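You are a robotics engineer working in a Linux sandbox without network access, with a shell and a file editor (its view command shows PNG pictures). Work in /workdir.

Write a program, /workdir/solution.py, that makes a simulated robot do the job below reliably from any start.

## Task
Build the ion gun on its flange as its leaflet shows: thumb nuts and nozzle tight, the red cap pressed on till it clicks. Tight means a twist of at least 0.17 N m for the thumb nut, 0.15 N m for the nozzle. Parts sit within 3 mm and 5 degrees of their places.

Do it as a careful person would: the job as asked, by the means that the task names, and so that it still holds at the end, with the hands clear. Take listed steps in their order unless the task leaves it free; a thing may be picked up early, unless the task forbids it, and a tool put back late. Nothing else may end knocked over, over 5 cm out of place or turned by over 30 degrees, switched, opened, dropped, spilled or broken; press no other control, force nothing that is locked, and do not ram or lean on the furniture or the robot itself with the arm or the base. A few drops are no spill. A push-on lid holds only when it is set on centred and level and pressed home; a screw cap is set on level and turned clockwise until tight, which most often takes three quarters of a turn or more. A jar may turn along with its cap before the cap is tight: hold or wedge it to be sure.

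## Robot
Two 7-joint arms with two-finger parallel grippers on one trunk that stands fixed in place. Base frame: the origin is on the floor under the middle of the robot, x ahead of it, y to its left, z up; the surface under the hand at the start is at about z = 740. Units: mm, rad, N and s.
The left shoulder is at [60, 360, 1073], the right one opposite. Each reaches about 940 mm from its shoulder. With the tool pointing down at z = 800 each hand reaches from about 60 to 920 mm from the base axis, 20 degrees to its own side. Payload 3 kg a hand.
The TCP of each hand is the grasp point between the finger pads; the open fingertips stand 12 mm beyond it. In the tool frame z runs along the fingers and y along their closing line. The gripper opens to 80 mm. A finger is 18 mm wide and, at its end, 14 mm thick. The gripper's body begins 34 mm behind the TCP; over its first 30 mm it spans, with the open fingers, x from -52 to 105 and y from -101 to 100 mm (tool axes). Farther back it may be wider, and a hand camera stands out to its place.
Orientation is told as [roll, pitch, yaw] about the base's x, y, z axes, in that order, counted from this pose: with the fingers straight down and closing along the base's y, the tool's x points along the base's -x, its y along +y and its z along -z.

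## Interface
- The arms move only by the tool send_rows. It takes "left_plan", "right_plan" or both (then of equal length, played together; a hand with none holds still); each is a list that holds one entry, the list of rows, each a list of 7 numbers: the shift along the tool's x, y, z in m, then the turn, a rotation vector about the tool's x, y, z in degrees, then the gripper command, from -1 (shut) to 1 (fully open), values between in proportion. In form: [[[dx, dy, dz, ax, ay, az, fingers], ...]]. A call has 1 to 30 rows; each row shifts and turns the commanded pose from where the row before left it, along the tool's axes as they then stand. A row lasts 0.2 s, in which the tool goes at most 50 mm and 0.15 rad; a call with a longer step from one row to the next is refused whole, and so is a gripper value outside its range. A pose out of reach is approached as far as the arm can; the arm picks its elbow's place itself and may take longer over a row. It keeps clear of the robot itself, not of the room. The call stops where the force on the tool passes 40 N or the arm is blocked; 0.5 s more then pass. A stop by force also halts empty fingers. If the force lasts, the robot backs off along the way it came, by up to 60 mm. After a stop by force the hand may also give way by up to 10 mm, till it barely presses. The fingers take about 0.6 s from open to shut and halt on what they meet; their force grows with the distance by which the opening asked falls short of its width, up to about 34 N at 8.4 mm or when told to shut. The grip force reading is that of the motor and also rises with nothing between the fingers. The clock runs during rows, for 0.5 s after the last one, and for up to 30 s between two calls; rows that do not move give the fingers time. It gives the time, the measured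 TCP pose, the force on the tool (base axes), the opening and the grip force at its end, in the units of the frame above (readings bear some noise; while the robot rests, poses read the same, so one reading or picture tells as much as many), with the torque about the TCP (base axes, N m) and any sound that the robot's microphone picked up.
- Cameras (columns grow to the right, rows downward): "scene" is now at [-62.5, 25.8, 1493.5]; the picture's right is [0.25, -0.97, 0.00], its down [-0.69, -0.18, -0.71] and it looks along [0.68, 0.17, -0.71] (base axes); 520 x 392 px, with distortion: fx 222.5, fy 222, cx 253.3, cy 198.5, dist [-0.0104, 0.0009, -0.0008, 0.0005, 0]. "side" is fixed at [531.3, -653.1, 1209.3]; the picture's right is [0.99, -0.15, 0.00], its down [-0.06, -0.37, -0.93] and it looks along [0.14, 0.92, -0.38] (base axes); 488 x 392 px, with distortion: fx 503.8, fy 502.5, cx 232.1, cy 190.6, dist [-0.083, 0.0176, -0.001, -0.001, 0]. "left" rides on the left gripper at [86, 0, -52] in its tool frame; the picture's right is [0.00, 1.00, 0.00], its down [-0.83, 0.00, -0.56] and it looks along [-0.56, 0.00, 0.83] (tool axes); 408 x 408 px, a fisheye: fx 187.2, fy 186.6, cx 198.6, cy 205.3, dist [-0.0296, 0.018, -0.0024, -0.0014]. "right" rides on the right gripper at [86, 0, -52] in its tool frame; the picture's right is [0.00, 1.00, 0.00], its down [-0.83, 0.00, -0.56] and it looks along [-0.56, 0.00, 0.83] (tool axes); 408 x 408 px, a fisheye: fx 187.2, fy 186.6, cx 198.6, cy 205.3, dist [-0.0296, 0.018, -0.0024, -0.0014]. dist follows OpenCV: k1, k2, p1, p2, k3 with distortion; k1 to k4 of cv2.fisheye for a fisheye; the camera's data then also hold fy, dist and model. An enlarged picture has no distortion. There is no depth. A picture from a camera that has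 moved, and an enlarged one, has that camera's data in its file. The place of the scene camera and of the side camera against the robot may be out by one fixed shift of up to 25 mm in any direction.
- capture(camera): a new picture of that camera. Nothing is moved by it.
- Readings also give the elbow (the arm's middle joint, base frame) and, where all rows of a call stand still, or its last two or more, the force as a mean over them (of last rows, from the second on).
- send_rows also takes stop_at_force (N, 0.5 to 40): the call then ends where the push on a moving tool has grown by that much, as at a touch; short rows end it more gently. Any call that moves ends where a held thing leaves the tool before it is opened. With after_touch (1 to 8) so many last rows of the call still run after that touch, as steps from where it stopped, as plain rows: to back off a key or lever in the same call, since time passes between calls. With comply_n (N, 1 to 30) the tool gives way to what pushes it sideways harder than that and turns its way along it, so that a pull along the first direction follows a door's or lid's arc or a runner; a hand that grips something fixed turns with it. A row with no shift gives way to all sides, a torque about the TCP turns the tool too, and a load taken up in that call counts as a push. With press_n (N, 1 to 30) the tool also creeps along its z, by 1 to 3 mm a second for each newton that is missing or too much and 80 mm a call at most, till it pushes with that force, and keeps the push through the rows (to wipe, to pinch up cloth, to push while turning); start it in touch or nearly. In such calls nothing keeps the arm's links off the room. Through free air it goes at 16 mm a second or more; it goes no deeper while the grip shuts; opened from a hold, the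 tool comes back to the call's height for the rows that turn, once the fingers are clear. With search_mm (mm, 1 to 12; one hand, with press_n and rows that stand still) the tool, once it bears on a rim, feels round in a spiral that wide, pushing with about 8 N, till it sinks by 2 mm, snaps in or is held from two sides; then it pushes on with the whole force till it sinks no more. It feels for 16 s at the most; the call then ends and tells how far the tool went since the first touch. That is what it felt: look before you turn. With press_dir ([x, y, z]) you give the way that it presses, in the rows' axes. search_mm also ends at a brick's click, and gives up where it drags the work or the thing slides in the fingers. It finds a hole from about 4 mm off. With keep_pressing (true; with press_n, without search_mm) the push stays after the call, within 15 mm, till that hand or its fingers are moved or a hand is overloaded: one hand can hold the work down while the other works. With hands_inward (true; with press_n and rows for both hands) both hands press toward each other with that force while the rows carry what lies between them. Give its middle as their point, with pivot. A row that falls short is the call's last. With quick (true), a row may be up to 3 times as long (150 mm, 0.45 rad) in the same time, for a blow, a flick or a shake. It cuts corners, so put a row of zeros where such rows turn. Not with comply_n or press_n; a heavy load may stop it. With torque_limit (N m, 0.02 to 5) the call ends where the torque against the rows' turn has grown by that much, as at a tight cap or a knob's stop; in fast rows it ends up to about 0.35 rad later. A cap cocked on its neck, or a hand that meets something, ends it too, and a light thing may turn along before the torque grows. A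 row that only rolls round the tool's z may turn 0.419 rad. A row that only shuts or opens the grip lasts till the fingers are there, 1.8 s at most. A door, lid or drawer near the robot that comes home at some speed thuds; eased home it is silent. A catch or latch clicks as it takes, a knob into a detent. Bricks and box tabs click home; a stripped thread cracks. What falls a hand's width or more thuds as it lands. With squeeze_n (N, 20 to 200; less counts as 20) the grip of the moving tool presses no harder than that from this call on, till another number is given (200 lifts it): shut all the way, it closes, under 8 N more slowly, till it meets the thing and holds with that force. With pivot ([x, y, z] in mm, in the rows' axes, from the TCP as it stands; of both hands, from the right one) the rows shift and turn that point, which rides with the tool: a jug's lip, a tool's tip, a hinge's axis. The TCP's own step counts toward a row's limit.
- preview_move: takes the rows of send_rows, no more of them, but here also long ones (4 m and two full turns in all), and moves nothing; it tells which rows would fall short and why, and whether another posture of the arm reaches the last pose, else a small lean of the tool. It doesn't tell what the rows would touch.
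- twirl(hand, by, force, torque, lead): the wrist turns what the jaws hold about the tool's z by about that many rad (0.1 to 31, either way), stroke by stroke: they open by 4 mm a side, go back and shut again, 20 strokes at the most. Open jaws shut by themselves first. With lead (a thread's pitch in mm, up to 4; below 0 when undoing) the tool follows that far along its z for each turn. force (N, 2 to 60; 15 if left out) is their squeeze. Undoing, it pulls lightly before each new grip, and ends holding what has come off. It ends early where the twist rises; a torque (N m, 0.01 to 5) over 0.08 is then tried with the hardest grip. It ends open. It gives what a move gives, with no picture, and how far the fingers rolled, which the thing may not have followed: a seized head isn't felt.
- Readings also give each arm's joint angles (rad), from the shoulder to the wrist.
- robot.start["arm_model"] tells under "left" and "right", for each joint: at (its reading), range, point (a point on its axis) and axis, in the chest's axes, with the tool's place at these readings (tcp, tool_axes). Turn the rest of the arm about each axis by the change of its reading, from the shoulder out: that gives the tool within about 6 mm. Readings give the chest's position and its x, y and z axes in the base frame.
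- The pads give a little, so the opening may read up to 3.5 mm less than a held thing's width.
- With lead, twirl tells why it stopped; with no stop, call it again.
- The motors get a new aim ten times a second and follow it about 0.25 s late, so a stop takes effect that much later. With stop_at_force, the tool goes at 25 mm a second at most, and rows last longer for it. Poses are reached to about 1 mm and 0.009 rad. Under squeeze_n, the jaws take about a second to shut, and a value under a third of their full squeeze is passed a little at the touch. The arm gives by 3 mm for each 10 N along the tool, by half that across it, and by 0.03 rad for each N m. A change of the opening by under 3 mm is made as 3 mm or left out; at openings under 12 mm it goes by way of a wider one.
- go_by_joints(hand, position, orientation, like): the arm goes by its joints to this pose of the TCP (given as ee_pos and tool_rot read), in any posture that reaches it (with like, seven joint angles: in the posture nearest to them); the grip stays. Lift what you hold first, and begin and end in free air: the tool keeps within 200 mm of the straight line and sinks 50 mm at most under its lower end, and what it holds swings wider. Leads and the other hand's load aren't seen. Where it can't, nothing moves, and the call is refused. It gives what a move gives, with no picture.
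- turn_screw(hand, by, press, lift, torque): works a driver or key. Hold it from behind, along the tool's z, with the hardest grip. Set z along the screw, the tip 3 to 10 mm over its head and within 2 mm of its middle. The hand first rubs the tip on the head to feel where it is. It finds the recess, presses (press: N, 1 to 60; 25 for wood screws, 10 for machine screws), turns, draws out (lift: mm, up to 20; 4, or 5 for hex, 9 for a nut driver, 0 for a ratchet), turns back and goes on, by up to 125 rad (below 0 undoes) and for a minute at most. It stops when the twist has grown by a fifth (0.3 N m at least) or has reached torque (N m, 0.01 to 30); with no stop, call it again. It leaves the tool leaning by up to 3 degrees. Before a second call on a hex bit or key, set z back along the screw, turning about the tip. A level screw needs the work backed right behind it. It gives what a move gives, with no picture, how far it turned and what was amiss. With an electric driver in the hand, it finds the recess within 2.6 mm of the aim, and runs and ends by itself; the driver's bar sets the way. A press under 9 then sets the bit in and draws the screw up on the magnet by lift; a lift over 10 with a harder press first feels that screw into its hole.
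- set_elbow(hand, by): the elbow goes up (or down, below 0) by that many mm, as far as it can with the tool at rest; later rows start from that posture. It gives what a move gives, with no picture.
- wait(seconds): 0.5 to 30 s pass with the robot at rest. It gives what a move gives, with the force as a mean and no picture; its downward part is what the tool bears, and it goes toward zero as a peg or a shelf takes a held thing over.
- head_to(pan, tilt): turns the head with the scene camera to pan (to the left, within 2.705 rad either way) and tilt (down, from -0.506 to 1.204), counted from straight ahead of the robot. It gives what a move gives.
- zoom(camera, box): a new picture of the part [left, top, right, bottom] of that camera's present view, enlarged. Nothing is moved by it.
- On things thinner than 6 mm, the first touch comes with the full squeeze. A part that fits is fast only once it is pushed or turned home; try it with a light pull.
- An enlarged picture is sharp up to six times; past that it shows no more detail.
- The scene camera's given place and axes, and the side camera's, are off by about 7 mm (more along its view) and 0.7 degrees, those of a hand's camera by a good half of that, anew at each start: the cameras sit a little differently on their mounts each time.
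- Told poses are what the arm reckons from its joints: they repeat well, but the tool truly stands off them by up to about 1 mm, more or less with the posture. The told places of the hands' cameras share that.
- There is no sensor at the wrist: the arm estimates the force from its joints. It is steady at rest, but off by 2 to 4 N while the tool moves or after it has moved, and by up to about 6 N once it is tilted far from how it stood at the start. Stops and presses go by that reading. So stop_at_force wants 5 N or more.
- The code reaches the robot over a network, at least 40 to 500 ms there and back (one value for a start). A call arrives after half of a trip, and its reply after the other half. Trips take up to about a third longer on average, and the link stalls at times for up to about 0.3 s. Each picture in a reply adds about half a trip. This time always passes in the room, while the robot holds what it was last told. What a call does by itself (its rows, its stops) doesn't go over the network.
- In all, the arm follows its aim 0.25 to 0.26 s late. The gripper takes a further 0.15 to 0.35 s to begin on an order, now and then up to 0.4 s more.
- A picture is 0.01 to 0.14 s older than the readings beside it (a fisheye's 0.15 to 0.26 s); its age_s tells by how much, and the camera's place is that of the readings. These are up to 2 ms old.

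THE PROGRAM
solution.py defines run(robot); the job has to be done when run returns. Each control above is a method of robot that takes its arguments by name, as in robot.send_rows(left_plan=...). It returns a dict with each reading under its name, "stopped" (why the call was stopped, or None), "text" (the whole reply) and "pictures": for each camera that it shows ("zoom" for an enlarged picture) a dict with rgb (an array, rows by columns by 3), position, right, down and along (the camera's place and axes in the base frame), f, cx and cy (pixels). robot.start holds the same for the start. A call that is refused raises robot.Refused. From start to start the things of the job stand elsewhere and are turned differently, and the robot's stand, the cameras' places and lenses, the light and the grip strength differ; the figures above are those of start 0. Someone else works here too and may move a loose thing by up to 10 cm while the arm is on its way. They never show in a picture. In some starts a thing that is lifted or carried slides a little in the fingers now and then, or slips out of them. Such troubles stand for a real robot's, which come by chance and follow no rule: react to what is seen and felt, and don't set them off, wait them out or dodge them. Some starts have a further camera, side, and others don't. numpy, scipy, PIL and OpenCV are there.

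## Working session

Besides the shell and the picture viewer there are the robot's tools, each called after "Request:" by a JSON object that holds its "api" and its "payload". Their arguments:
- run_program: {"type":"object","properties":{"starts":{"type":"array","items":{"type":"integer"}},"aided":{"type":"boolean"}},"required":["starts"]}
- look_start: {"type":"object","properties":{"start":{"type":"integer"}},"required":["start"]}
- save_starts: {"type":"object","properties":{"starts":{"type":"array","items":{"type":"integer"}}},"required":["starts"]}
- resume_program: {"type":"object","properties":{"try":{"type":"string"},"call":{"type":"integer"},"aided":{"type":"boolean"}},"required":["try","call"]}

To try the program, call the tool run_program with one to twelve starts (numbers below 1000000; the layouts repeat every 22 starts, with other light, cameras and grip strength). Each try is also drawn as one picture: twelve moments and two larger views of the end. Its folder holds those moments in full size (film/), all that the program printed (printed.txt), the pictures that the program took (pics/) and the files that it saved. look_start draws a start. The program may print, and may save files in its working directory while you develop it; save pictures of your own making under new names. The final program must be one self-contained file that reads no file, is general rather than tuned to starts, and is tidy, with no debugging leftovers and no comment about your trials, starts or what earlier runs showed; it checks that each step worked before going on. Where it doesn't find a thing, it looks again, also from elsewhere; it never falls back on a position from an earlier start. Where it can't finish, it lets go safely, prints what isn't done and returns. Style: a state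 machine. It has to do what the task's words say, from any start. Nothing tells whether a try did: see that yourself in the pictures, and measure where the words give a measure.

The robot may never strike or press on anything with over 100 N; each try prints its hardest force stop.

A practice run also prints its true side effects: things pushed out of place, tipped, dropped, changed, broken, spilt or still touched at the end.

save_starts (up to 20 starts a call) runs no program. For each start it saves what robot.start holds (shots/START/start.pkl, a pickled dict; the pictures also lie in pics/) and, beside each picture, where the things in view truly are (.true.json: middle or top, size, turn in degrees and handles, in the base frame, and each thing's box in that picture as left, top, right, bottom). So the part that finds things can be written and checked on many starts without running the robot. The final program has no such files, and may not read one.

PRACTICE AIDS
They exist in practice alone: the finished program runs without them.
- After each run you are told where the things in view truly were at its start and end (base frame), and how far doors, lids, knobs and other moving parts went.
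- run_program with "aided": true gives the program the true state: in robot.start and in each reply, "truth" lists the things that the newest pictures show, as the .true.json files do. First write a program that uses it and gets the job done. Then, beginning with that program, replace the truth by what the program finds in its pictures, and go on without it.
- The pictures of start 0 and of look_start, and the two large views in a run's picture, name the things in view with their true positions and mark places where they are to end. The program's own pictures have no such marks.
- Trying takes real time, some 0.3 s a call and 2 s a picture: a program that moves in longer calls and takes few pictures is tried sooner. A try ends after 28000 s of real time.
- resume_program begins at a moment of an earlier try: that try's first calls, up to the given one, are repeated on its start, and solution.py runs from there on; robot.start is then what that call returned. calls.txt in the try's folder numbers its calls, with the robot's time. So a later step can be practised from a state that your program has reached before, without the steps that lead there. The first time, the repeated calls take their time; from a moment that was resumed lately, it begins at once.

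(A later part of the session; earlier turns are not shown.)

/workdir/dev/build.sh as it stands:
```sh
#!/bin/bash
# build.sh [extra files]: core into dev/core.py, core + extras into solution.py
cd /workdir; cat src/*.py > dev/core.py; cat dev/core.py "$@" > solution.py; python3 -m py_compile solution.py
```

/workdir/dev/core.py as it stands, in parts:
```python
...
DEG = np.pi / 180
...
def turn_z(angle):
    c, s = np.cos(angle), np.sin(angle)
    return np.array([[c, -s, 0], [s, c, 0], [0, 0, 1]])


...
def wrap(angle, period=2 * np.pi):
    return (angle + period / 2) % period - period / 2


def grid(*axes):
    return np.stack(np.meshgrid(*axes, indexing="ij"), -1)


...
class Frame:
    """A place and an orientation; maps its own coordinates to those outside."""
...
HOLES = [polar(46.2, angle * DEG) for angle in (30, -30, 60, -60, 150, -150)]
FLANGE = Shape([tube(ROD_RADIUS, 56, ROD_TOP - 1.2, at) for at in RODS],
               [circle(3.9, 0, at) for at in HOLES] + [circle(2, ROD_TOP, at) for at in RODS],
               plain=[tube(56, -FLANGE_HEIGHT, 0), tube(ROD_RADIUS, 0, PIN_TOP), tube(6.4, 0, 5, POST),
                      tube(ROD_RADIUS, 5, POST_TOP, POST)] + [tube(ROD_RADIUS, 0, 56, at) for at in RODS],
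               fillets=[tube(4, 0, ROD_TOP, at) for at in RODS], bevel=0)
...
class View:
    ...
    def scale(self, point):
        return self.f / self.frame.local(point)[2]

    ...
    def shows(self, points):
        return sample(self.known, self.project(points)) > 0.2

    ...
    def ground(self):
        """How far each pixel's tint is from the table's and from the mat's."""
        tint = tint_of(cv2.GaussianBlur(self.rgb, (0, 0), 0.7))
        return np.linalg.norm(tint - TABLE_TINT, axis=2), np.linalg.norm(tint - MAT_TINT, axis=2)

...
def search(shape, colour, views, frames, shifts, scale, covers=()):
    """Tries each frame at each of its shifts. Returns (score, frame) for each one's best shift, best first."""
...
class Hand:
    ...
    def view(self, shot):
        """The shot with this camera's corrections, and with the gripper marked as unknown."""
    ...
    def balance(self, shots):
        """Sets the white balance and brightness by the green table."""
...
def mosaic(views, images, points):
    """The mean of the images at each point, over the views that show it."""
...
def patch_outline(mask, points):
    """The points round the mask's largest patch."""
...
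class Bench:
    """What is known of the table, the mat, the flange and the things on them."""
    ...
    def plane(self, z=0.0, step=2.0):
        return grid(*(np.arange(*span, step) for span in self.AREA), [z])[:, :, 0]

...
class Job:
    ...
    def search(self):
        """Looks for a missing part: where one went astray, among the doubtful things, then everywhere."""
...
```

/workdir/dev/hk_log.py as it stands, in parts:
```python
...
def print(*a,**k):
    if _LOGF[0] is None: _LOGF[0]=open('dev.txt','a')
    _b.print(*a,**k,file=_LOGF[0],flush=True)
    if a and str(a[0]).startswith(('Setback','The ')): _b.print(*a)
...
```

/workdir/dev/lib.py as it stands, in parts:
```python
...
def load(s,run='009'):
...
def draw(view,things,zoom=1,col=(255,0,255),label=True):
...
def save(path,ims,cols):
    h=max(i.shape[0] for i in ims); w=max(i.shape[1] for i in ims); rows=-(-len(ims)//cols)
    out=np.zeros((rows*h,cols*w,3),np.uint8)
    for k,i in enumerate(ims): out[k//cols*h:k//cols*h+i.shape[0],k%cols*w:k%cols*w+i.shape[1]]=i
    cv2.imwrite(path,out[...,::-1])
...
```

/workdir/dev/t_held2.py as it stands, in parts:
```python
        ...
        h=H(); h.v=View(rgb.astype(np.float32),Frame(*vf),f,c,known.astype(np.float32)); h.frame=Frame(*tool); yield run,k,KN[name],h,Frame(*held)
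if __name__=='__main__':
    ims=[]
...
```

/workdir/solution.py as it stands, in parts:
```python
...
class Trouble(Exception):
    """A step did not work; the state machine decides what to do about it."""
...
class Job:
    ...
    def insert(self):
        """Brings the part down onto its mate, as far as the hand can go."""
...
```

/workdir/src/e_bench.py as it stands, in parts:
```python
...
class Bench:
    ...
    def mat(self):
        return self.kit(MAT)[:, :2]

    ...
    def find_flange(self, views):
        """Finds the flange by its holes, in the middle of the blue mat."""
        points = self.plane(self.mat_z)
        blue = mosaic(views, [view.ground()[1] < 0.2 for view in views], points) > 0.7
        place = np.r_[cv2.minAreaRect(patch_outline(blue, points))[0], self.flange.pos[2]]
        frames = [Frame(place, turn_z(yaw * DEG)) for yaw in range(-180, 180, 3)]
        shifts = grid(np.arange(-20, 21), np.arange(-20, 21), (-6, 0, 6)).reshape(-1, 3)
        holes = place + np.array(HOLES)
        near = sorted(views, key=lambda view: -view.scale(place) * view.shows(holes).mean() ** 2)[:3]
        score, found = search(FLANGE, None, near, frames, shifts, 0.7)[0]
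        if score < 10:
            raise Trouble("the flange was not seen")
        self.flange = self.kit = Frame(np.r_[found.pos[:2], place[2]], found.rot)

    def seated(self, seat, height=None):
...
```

```bash
cd /workdir; ls runs/029_start63/pics | head -50; cat runs/029_start63/pics/$(ls runs/029_start63/pics | grep zoom.json | head -1); head -60 runs/029_start63/calls.txt
```

```text
000_left.json
000_left.png
000_right.json
000_right.png
000_scene.json
000_scene.png
000_side.json
000_side.png
005_zoom.json
005_zoom.png
006_zoom.json
006_zoom.png
007_zoom.json
007_zoom.png
008_zoom.json
008_zoom.png
012_zoom.json
012_zoom.png
013_zoom.json
013_zoom.png
014_zoom.json
014_zoom.png
015_zoom.json
015_zoom.png
018_zoom.json
018_zoom.png
019_zoom.json
019_zoom.png
020_zoom.json
020_zoom.png
021_zoom.json
021_zoom.png
024_zoom.json
024_zoom.png
025_zoom.json
025_zoom.png
026_zoom.json
026_zoom.png
027_zoom.json
027_zoom.png
034_zoom.json
034_zoom.png
035_zoom.json
035_zoom.png
036_zoom.json
036_zoom.png
037_zoom.json
037_zoom.png
040_zoom.json
040_zoom.png
{"position": [549.2, 159.4, 1080.9], "right": [-0.0039, 1.0, -0.0009], "down": [0.8771, 0.0038, 0.4803], "along": [0.4803, 0.001, -0.8771], "f": 322.8, "cx": 339.2, "cy": 418.8, "age_s": 0.205}1 0.1 s preview_move
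2 2.2 s send_rows
3 2.3 s preview_move
4 3.9 s send_rows
5 4.0 s zoom
6 4.1 s zoom
7 4.2 s zoom
8 4.3 s zoom
9 4.4 s preview_move
10 6.2 s send_rows
11 6.3 s zoom
12 6.5 s zoom
13 6.6 s zoom
14 6.7 s zoom
15 6.8 s preview_move
16 8.6 s send_rows
17 8.7 s zoom
18 8.8 s zoom
19 8.9 s zoom
20 9.0 s zoom
21 9.1 s preview_move
22 10.9 s send_rows
23 11.0 s zoom
24 11.1 s zoom
25 11.2 s zoom
26 11.3 s zoom
27 11.5 s preview_move
28 13.4 s send_rows
29 13.5 s preview_move
30 16.9 s send_rows
31 17.0 s zoom
32 17.1 s zoom
33 17.2 s zoom
34 17.4 s zoom
35 17.5 s preview_move
36 19.3 s send_rows
37 19.4 s zoom
38 19.5 s zoom
39 19.6 s zoom
40 19.7 s zoom
41 19.9 s preview_move
42 21.6 s send_rows
43 21.7 s zoom
44 21.8 s zoom
45 21.9 s zoom
46 22.1 s zoom
47 22.2 s preview_move
48 23.9 s send_rows
49 24.0 s zoom
50 24.1 s zoom
51 24.2 s zoom
52 24.4 s zoom
53 28.4 s send_rows
54 28.4 s preview_move
55 30.2 s send_rows
56 30.3 s preview_move
57 32.9 s send_rows
58 33.0 s zoom
59 33.1 s zoom
60 33.2 s zoom
```

```bash
cd /workdir/dev; cat > t_ff.py <<'EOF'
from lib import *
from PIL import Image
def pic(path):
    d=json.load(open(path.replace('.png','.json'))); d['rgb']=np.array(Image.open(path).convert('RGB')); return d
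def survey(run,first=0):
    files=sorted(glob.glob(f'/workdir/runs/{run}/pics/*_zoom.png'),key=lambda p:int(os.path.basename(p).split('_')[0]))[first:first+32]
    views=[]
    for k,side in enumerate(('left','right')):
        h=Hand.__new__(Hand); h.mount=Frame(np.zeros(3)); h.gains=np.ones(3,np.float32)
        shots=[(pic(f),80.) for f in files[16*k:16*k+16]]
        h.balance(shots); views+=[h.view(s) for s in shots]
    return views
def ff(views,verbose=False):
    self=Bench()
    points = self.plane(self.mat_z)
    m=mosaic(views, [view.ground()[1] < 0.2 for view in views], points)
    blue = m > 0.7
    rect=cv2.minAreaRect(patch_outline(blue, points))
    place = np.r_[rect[0], self.flange.pos[2]]
    frames = [Frame(place, turn_z(yaw * DEG)) for yaw in range(-180, 180, 3)]
    shifts = grid(np.arange(-20, 21), np.arange(-20, 21), (-6, 0, 6)).reshape(-1, 3)
    holes = place + np.array(HOLES)
    near = sorted(views, key=lambda view: -view.scale(place) * view.shows(holes).mean() ** 2)[:3]
    res=search(FLANGE, None, near, frames, shifts, 0.7)
    score, found = res[0]
    second=next(s for s,f in res if abs(wrap(f.heading-found.heading))>15*DEG)
    print('rect',np.round(rect[0]),np.round(rect[1]),round(rect[2],1),'score %.1f 2nd %.1f'%(score,second),'off',found.pos-place,'yaw %.0f'%(found.heading/DEG),[(views.index(v),round(v.shows(holes).mean(),2)) for v in near])
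    if verbose:
        for v in near:
            s,f=search(FLANGE,None,[v],frames,shifts,0.7)[0]; print('  single %.1f'%s,f.pos-place,f.heading/DEG)
        save('/tmp/ff.png',[draw(v,[(FLANGE,found)]) for v in near]+[np.dstack([(m*255).astype(np.uint8)]*3)[:,150:650]],2)
    return found
if __name__=='__main__':
    for run in sys.argv[1:]:
        print(run,end=' '); ff(survey(run),len(sys.argv)==2)
EOF
python3 t_ff.py 029_start63
```

```text
029_start63 rect [709. 127.] [276. 613.] 1.4 score 9.8 2nd 0.7 off [-3. -4.  6.] yaw 0 [(19, np.float64(1.0)), (2, np.float64(1.0)), (6, np.float64(0.67))]
  single 94.8 [0. 3. 6.] 3.0
  single 66.8 [ 5. -5. -6.] 0.0
  single 36.6 [-4. -4.  6.] 0.0
```

View /tmp/ff.png

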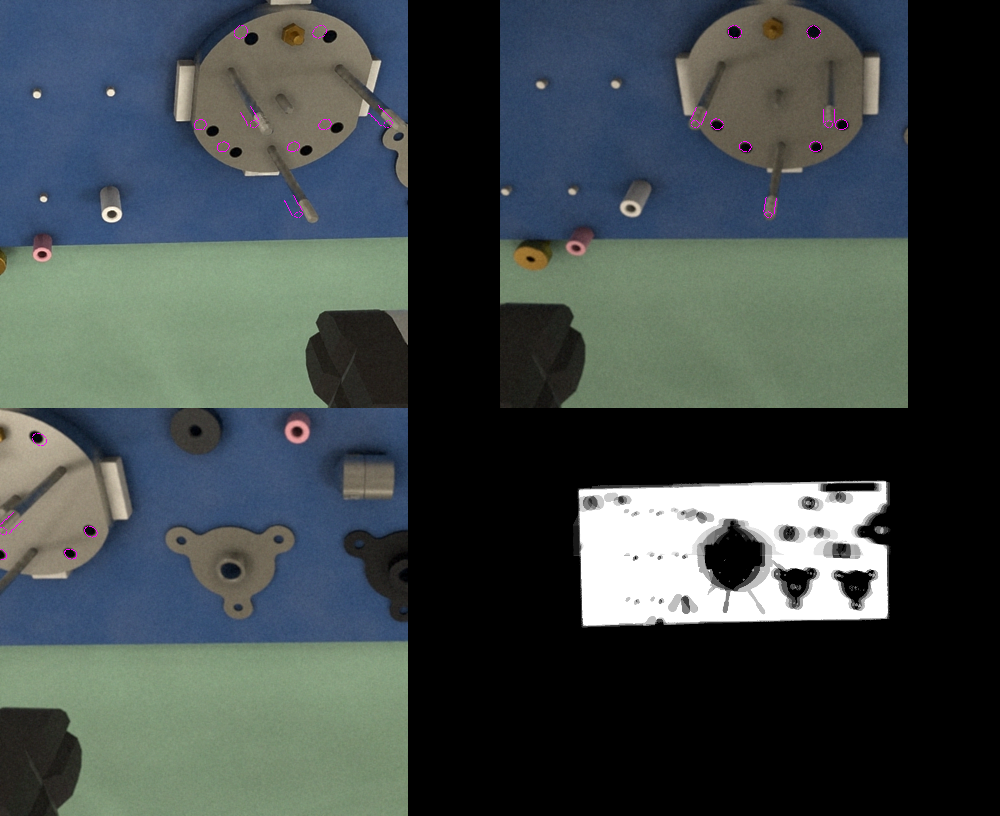

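```bash
cd /workdir/dev; nproc; cat > t_ff2.py <<'EOF'
from t_ff import *
from multiprocessing import Pool
def one(run):
    cv2.setNumThreads(1)
    try: views=survey(run)
    except Exception as e: return f'{run} {e}'
    self=Bench()
    points = self.plane(self.mat_z)
    blue=mosaic(views, [view.ground()[1] < 0.2 for view in views], points)>0.7
    rect=cv2.minAreaRect(patch_outline(blue, points))
    place = np.r_[rect[0], self.flange.pos[2]]
    frames = [Frame(place, turn_z(yaw * DEG)) for yaw in range(-180, 180, 3)]
    shifts = grid(np.arange(-20, 21), np.arange(-20, 21), (-6, 0, 6)).reshape(-1, 3)
    holes = place + np.array(HOLES)
    near = sorted(views, key=lambda view: -view.scale(place) * view.shows(holes).mean() ** 2)[:3]
    s,f=search(FLANGE, None, near, frames, shifts, 0.7)[0]
    R=[search(FLANGE, None, [v], frames, shifts, 0.7) for v in near]
    s1,f1=max((r[0] for r in R),key=lambda x:x[0])
    wrong=max(a for r in R for a,g in r if abs(wrap(g.heading-f.heading))>15*DEG)
    return f'{run} joint {s:5.1f} single {s1:5.1f} wrong {wrong:5.1f} d {np.round(f1.pos-f.pos)[:2]} off {np.round(f1.pos-place)[:2]} yaw {f.heading/DEG:.0f} {f1.heading/DEG:.0f} mat {wrap(rect[2],90):.1f}'
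runs=[os.path.basename(p) for p in sorted(glob.glob('/workdir/runs/02[5-9]_*'))]
with Pool(4) as p:
    for r in p.imap(one,runs): print(r,flush=True)
EOF
OMP_NUM_THREADS=1 python3 t_ff2.py
```

```text
2
025_start0 joint  74.6 single 101.4 wrong  56.1 d [0. 0.] off [0. 0.] yaw 0 0 mat 0.0
025_start1 joint  24.6 single  98.9 wrong  55.1 d [-10. -10.] off [-8. -8.] yaw 6 6 mat 4.4
025_start11 joint  21.9 single 104.9 wrong  56.3 d [ 4. -1.] off [ 4. -1.] yaw -3 -3 mat -1.6
025_start14 joint  34.4 single  98.5 wrong  56.2 d [-3. -3.] off [ 0. -3.] yaw 3 3 mat 2.4
025_start19 joint  36.8 single 106.8 wrong  59.0 d [5. 5.] off [2. 4.] yaw 0 0 mat 0.7
025_start2 joint  21.4 single 109.9 wrong  49.9 d [-8. -2.] off [-5.  1.] yaw 0 0 mat 0.0
025_start3 joint  47.5 single 107.8 wrong  63.9 d [6. 6.] off [2. 5.] yaw -6 -6 mat -5.4
025_start4 joint  22.4 single  83.3 wrong  50.2 d [4. 2.] off [5. 0.] yaw 0 0 mat -1.3
025_start5 joint  60.8 single 106.9 wrong  56.9 d [-1.  1.] off [0. 0.] yaw 6 6 mat 5.8
025_start8 joint  22.4 single  90.1 wrong  50.6 d [-2.  8.] off [-2.  5.] yaw -3 -3 mat -4.5
026_start28 joint  28.6 single  80.5 wrong  38.8 d [-7. -8.] off [-5. -9.] yaw -3 -3 mat -4.9
026_start29 joint  15.6 single 109.3 wrong  57.9 d [5. 4.] off [5. 1.] yaw 3 3 mat 2.9
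026_start31 joint  50.9 single  99.5 wrong  58.8 d [ 4. -3.] off [ 6. -4.] yaw 0 0 mat 1.0
026_start32 joint  57.6 single 113.6 wrong  69.3 d [4. 3.] off [5. 3.] yaw -6 -6 mat -6.3
026_start34 joint  23.9 single 106.6 wrong  63.5 d [-7.  1.] off [-3. -1.] yaw -6 -6 mat -6.7
026_start35 joint  17.0 single  76.3 wrong  47.5 d [8. 3.] off [7. 3.] yaw -3 -3 mat -0.8
026_start37 joint  51.0 single 108.2 wrong  66.1 d [-1. -1.] off [ 0. -2.] yaw 6 6 mat 6.2
026_start38 joint  62.4 single 107.8 wrong  60.4 d [-10.   3.] off [-4.  4.] yaw -6 -6 mat -5.9
026_start40 joint  64.0 single 107.0 wrong  64.1 d [-4.  3.] off [-2.  3.] yaw -6 -6 mat -6.1
026_start41 joint  21.8 single 111.9 wrong  56.8 d [-2.  0.] off [ 0. -1.] yaw 0 0 mat 0.7
027_start20 joint  22.7 single 101.5 wrong  56.1 d [-4. -3.] off [-5. -1.] yaw -6 -6 mat -7.7
027_start21 joint  15.5 single  88.0 wrong  48.0 d [0. 0.] off [ 0. -4.] yaw -3 -3 mat -1.5
027_start22 joint  46.2 single  84.9 wrong  41.5 d [-3.  2.] off [-3. -1.] yaw 0 0 mat 0.0
027_start24 joint  22.2 single  84.0 wrong  43.7 d [7. 2.] off [7. 1.] yaw 0 0 mat 0.0
027_start26 joint  52.5 single  98.8 wrong  59.9 d [-5.  3.] off [0. 3.] yaw -3 0 mat -1.4
027_start30 joint  31.6 single  99.4 wrong  62.3 d [0. 0.] off [-2.  1.] yaw -6 -6 mat -5.5
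027_start33 joint  70.9 single 106.6 wrong  65.5 d [-3. -3.] off [ 2. -1.] yaw -3 -3 mat -2.5
027_start36 joint  47.0 single  91.3 wrong  48.7 d [1. 0.] off [5. 1.] yaw 3 3 mat 2.5
027_start39 joint  38.7 single  94.4 wrong  44.2 d [-4. 10.] off [-5.  7.] yaw -6 -6 mat -5.0
027_start60 joint  45.9 single  99.3 wrong  55.9 d [ 0. -1.] off [6. 1.] yaw -6 -6 mat -6.1
028_start23 joint  36.7 single 106.1 wrong  54.6 d [-4. -6.] off [ 0. -5.] yaw 6 6 mat 5.8
028_start25 joint  41.4 single 107.0 wrong  58.4 d [-2. -1.] off [ 2. -1.] yaw -6 -6 mat -4.9
028_start27 joint  15.5 single  69.0 wrong  42.8 d [ 7. -2.] off [ 5. -5.] yaw 6 6 mat 5.6
028_start42 joint  42.0 single 101.6 wrong  59.8 d [0. 1.] off [0. 1.] yaw -6 -6 mat -7.1
028_start43 joint  64.6 single  99.7 wrong  52.5 d [-1.  0.] off [-3.  0.] yaw -3 -3 mat -3.1
028_start46 joint  22.3 single  91.4 wrong  41.7 d [-10.   8.] off [-8.  7.] yaw 0 0 mat -0.3
028_start50 joint  27.9 single  87.5 wrong  41.9 d [-7. -6.] off [-2. -7.] yaw -3 -3 mat -3.7
028_start53 joint  33.9 single  96.6 wrong  55.5 d [1. 0.] off [-1.  2.] yaw 0 0 mat 0.3
028_start57 joint  21.2 single  81.6 wrong  47.6 d [0. 0.] off [0. 2.] yaw -3 -3 mat -0.9
028_start64 joint  39.1 single  91.9 wrong  46.0 d [-1. -2.] off [ 5. -3.] yaw -6 -6 mat -6.7
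029_start44 joint  46.7 single  87.4 wrong  45.1 d [0. 0.] off [0. 3.] yaw 0 0 mat 1.2
029_start48 joint  60.7 single  97.9 wrong  56.4 d [0. 1.] off [0. 0.] yaw -3 -3 mat -1.6
029_start51 joint  22.3 single 105.4 wrong  61.0 d [-1. -1.] off [ 0. -2.] yaw 3 3 mat 3.0
029_start54 joint  70.3 single 112.5 wrong  65.6 d [-2. -1.] off [-2. -1.] yaw -6 -6 mat -6.2
029_start56 joint  18.6 single 110.9 wrong  64.7 d [ 6. 11.] off [3. 7.] yaw -6 -6 mat -6.5
029_start59 joint  55.6 single 108.6 wrong  61.9 d [-2.  0.] off [-5.  0.] yaw 6 6 mat 5.3
029_start62 joint  21.9 single  96.6 wrong  58.8 d [4. 2.] off [-1.  3.] yaw -6 -6 mat -5.7
029_start63 joint   9.8 single  94.8 wrong  51.8 d [3. 7.] off [0. 3.] yaw 0 3 mat 1.4
029_start82 joint  54.7 single 103.9 wrong  66.6 d [-2.  0.] off [ 2. -2.] yaw -6 -6 mat -6.6
029_start86 joint  49.6 single  97.7 wrong  53.8 d [0. 2.] off [0. 0.] yaw -6 -6 mat -7.0
```

```bash
cd /workdir; python3 - <<'EOF'
import sys; sys.path.insert(0,'dev')
p='src/e_bench.py'; s=open(p).read()
old='''        score, found = search(FLANGE, None, near, frames, shifts, 0.7)[0]
        if score < 10:
            raise Trouble("the flange was not seen")
        self.flange = self.kit = Frame(np.r_[found.pos[:2], place[2]], found.rot)
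'''
new='''        score, found = max((search(FLANGE, None, [view], frames, shifts, 0.7)[0] for view in near),
                           key=lambda item: item[0])
        if score < 30:
            raise Trouble("the flange was not seen")
        self.flange = self.kit = Frame(np.r_[(place + found.pos)[:2] / 2, place[2]], found.rot)
'''
assert old in s
s=s.replace(old,new)
old='''"""Finds the flange by its holes, in the middle of the blue mat."""'''
new='''"""Roughly finds the flange by its holes, in the middle of the blue mat. The views need not agree yet."""'''
assert old in s
s=s.replace(old,new)
open(p,'w').write(s)
EOF
dev/build.sh; cp solution.py bak/core_030.py
awk 'NR>=835{printf "%s:%s:%.1f ", $1,substr($4,1,4),$2-p} {p=$2}' runs/029_start54/calls.txt; echo; cat runs/029_start54/printed.txt | tail -8; cat dev/hk_log.py | head -60
```

```text
835:prev:0.0 836:send:3.0 837:zoom:0.1 838:prev:0.1 839:send:2.2 840:zoom:0.0 841:prev:0.2 842:send:2.9 843:zoom:0.1 844:prev:2.0 845:prev:0.1 846:send:2.2 847:zoom:0.0 848:send:2.3 849:send:1.1 850:send:1.4 851:send:1.6 852:prev:0.0 853:send:2.2 854:zoom:0.1 855:send:1.2 856:zoom:0.1 857:send:1.3 858:send:1.5 859:send:1.6 860:prev:0.1 861:send:1.2 862:send:1.1 863:send:4.2 864:send:3.1 865:send:4.2 866:send:3.2 867:send:1.2 868:send:4.3 869:send:3.6 870:send:4.1 871:send:3.8 872:send:1.2 873:send:4.2 874:send:3.7 875:send:4.7 876:send:3.9 877:send:4.0 878:send:0.9 879:send:2.7 880:send:2.8 881:send:1.6 882:send:2.4 883:send:1.3 884:send:1.2 885:zoom:0.1 886:prev:0.2 887:send:1.8 888:zoom:0.0 889:prev:0.1 890:send:4.0 891:zoom:0.1 892:prev:0.1 893:send:2.6 894:zoom:0.0 895:prev:5.5 896:prev:0.1 897:send:3.8 898:zoom:0.0 899:send:2.2 900:send:1.2 901:send:1.3 902:send:1.6 903:prev:0.1 904:send:1.5 905:zoom:0.1 906:send:1.2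 907:zoom:0.1 908:send:1.4 909:send:4.4 910:send:1.6 911:send:6.2 912:send:1.2 913:send:1.3 914:send:1.2 915:send:1.2 916:send:1.1 917:send:1.4 918:send:1.6 919:send:1.3 920:send:1.6 921:zoom:0.1 922:prev:0.2 923:send:3.3 
Fitted: front plate
Fitted: thumb nut
Fitted: thumb nut
Fitted: thumb nut
Fitted: aperture insert
Fitted: nozzle
Fitted: red cap
The ion gun is built.


# ---- dev: logging, checkpoints, resume
import time as _time,builtins as _b
_LOGF=[None]
def print(*a,**k):
    if _LOGF[0] is None: _LOGF[0]=open('dev.txt','a')
    _b.print(*a,**k,file=_LOGF[0],flush=True)
    if a and str(a[0]).startswith(('Setback','The ')): _b.print(*a)
_T0=_time.time()
def _tag(job):
    h=job.hand; return f"[{job.robot.n} t{h.reading.get('clock',0):.0f} {h.side[0]}]"
def _d(job,t):
    return f"{t.kind.name} {t.middle.round(1)} tilt {t.frame.tilt/DEG:.0f} sc {t.score:.0f} m {t.match:.2f}"
def _wrap(owner,name,after):
    f=getattr(owner,name) if not isinstance(owner,dict) else owner[name]
    def g(*a,**k):
        r=f(*a,**k); after(r,*a,**k); return r
    g.__name__=name
    if isinstance(owner,dict): owner[name]=g
    else: setattr(owner,name,g)
_G=globals(); _J=[None]
_wrap(Bench,'detect',lambda r,b,*a,**k:[print('    saw',_d(None,t)) for t in r])
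_wrap(Bench,'confirm',lambda r,*a:print('    confirm',r))
_wrap(Bench,'sight_flange',lambda r,b,*a:print('    flange',r,b.kit.local(b.flange.pos),f'{(b.flange.heading-b.kit.heading)/DEG:.2f}'))
_wrap(Bench,'rise',lambda r,*a:print('    rise',r))
_wrap(_G,'measure_held',lambda r,h,k,held:print('    held',r(k.shape.middle)-held(k.shape.middle),Rotation.from_matrix(r.rot@held.rot.T).as_rotvec(degrees=True),'w',h.width))
_wrap(_G,'calibrate',lambda r,h,b,s:print('    cal',h.side,len(s),h.mount.pos,Rotation.from_matrix(h.mount.rot).as_rotvec(degrees=True),r.pos,round(r.heading/DEG,2)))
def _send(r,h,rows,**o):
    h._f=getattr(h,'_f',[])[-3:]+[(h.force,h.squeeze,h.width)]
    if r: print('    STOP',r[:110],'F',h.force,'w',h.width)
    if 'press_n' in o: print('    PRESS',[l for l in h.reading['text'].split('\n') if not any(w in l for w in('elbow','joint','chest','head pan',('right_' if h.side=='left' else 'left_')))])
    for k,v in h.reading.items():
        if 'sound' in k or 'heard' in k or 'micro' in k: print('    SOUND',k,v)
_wrap(Hand,'send',_send)
_wrap(Hand,'meets_twist',lambda r,h,t:print(f'    twist {t:.2f}',r,h.reading[h.side+'_ft_torque'][2],'g',h.squeeze,h.width,h.frame.pos))
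_wrap(Bench,'is_bare',lambda r,*a:print('    bare',r))
def _feel(r,h,*a,**k):
    if k.get('lag')==30: print('    push',h.frame.pos,h.force,h.sounds)
_wrap(Hand,'feel',_feel)
_wrap(Job,'lower',lambda r,j,e:print(f'    lower to {e:.1f}: foot {j.foot():.1f} off',(j.hand.frame(j.plan.held.pos)-j.bench.seated(j.seat).pos)[:2],'F',j.hand.force))
def _plan(p,job,*a):
    if p: print(f"    plan {p.hand.side} {p.thing.kind.name} take y{p.take.yaw/DEG:.0f} p{p.take.pitch/DEG:.0f} gap {p.gap:.1f} put {p.put.pos.round()} y{p.put.yaw/DEG:.0f} p{p.put.pitch/DEG:.0f} {'FIT' if p.seat else 'left %d'%p.turns_left} held {p.held.pos}")
_wrap(Job,'feasible',_plan)
def _state(name):
    f=getattr(Job,name)
    def g(job):
        if name in CHECK and not getattr(job,'_skip',False): open(f'ck_{job.robot.n}_{name}.pkl','wb').write(dumps((job.robot.n,name,job)))
        job._skip=False; job.robot.tag=name
        if name!='choose': print(_tag(job),name,f'cpu {_time.process_time():.0f} wall {_time.time()-_T0:.0f}',f'foot {job.foot():.1f} F {job.hand.force}' if job.holding and name in('tighten','press','recover') else '')
        if STOP and STOP(job,name): return None
        return OVERRIDE.get(name,f)(job)
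    g.__name__=name; setattr(Job,name,g)
CHECK={'decide','take','aim','insert','tighten','press','inspect','verify','recover','search','set_down','push_home','regrip'}; STOP=None; OVERRIDE={}; AFTER=lambda job:None; RESUME=None
for _n in 'survey choose search inspect decide take set_down aim insert tighten press verify regrip push_home recover finish'.split(): _state(_n)
def run(robot):
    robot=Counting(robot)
    if RESUME:
        robot.n,name,job=loads(open('/workdir/runs/'+RESUME,'rb').read(),robot); job._skip=True; job.bench.built=LEAFLET[:len(job.bench.built)]; state=getattr(job,name)
    else: job=Job(robot); state=job.survey
```

```bash
cd /workdir; cat > solution.py <<'EOF'
def run(robot):
    print(robot.start.get("stopped")); print(robot.start["text"])
EOF
```

```text
(no output)
```

Request:
{"api": "resume_program", "payload": {"try": "029_start54", "call": 911}}

```text
start 54: the program ran to its end; ended at 1308 s after 0 calls; force stops 1, the hardest at 58 N; side effects: gun gas cap is still touched; picture: runs/030_start54/film.png
truly, at the start (base frame, mm): ring magnet middle [700.0, 87.0, 757.0], turned -176.0 degrees; cathode middle [575.0, 23.0, 757.0], turned -169.0 degrees; long spacer middle [652.0, 129.0, 764.0], turned 21.0 degrees; long spacer middle [602.0, -144.0, 764.0], turned -109.0 degrees; long spacer middle [798.0, -197.0, 764.0], turned -22.0 degrees; anode plate middle [606.0, 255.0, 759.0], turned 165.0 degrees; medium spacer middle [604.0, 103.0, 760.0], turned 134.0 degrees; medium spacer middle [638.0, -179.0, 760.0], turned -14.0 degrees; medium spacer middle [839.0, -233.0, 748.0], turned -4.0 degrees; extractor plate middle [798.0, 204.0, 758.0], turned -96.0 degrees; short spacer middle [718.0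, -310.0, 758.0], turned 7.0 degrees; short spacer middle [735.0, -211.0, 758.0], turned 109.0 degrees; short spacer middle [602.0, -243.0, 758.0], turned -80.0 degrees; front plate middle [780.0, 86.0, 758.0], turned -96.0 degrees; aperture insert middle [547.0, 182.0, 747.0], turned -157.0 degrees; thumb nut middle [577.0, -358.0, 750.0], turned -138.0 degrees
truly, at the end (base frame, mm): ring magnet middle [698.0, -31.0, 775.0], turned -168.0 degrees; cathode middle [698.0, -32.0, 785.0], turned -176.0 degrees; long spacer middle [675.0, -62.0, 782.0], turned 3.0 degrees; long spacer middle [736.0, -36.0, 782.0], turned -124.0 degrees; long spacer middle [683.0, 4.0, 782.0], turned -24.0 degrees; anode plate middle [693.0, -39.0, 801.0], turned 143.0 degrees; medium spacer middle [683.0, 3.0, 804.0], turned -175.0 degrees; medium spacer middle [735.0, -36.0, 804.0], turned -21.0 degrees; medium spacer middle [675.0, -62.0, 804.0], turned 20.0 degrees; extractor plate middle [708.0, -33.0, 819.0], turned -97.0 degrees; short spacer middle [736.0, -36.0, 821.0], turned 34.0 degrees; short spacer middle [683.0, 4.0, 821.0], turned 113.0 degrees; short spacer middle [675.0, -62.0, 821.0], turned -86.0 degrees; front plate middle [708.0, -33.0, 834.0], turned -97.0 degrees; aperture insert middle [698.0, -32.0, 842.0], turned -142.0 degrees; thumb nut middle [683.0, 4.0, 840.0], turned -167.0 degrees
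stopped in row 3 (right hand): it sank and bears again, or is held from two sides; the commanded pose is now the measured one
clock: 1308.0
left_ee_pos: [480.2, 479.9, 1050.1]
left_tool_rot: [-0.002, 0.004, 0.003]
left_ft_force: [-1.2, -1.0, -1.0]
left_mean force: [-0.85, -0.86, -0.92]
left_ft_torque: [0.08, -0.1, 0.08]
left_width: 24.9
left_gripper_force: 0.1
left_joint angles: [-0.154, -0.309, -0.12, 2.457, -0.042, 0.993, -0.243]
left_elbow: [41.1, 367.1, 1398.8]
right_ee_pos: [655.0, -26.2, 794.4]
right_tool_rot: [-0.002, -0.508, -0.114]
right_ft_force: [-1.7, -0.1, 0.8]
right_mean force: [-0.06, 0.22, 8.03]
right_ft_torque: [0.05, -0.02, 0.07]
right_width: 12.5
right_gripper_force: 45.1
right_joint angles: [1.114, 0.86, -0.567, 1.925, 0.232, 0.113, 0.679]
right_elbow: [226.1, -124.0, 1226.1]
right joints allow a turn about the tool's z of: [1.92, -5.236]
the right tool went since the first touch: [0.8, 0.2, -4.7]
chest position: [0.0, 0.0, 1072.9]
chest axes: [[1.0, 0.0, 0.0], [0.0, 1.0, 0.0], [0.0, 0.0, 1.0]]
head pan, tilt: [-0.155, 0.864]
stops so far: 1, the hardest at 58 N
stopped in row 3 (right hand): it sank and bears again, or is held from two sides; the commanded pose is now the measured one
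```

```bash
cd /workdir; dev/build.sh; wc -l solution.py
```

```text
2072 solution.py
```

```bash
cd /workdir; cmp solution.py bak/core_030.py && echo clean; tail -5 solution.py
```

```text
clean


def run(robot):
    job = Job(robot)
    job.run(job.survey)
```

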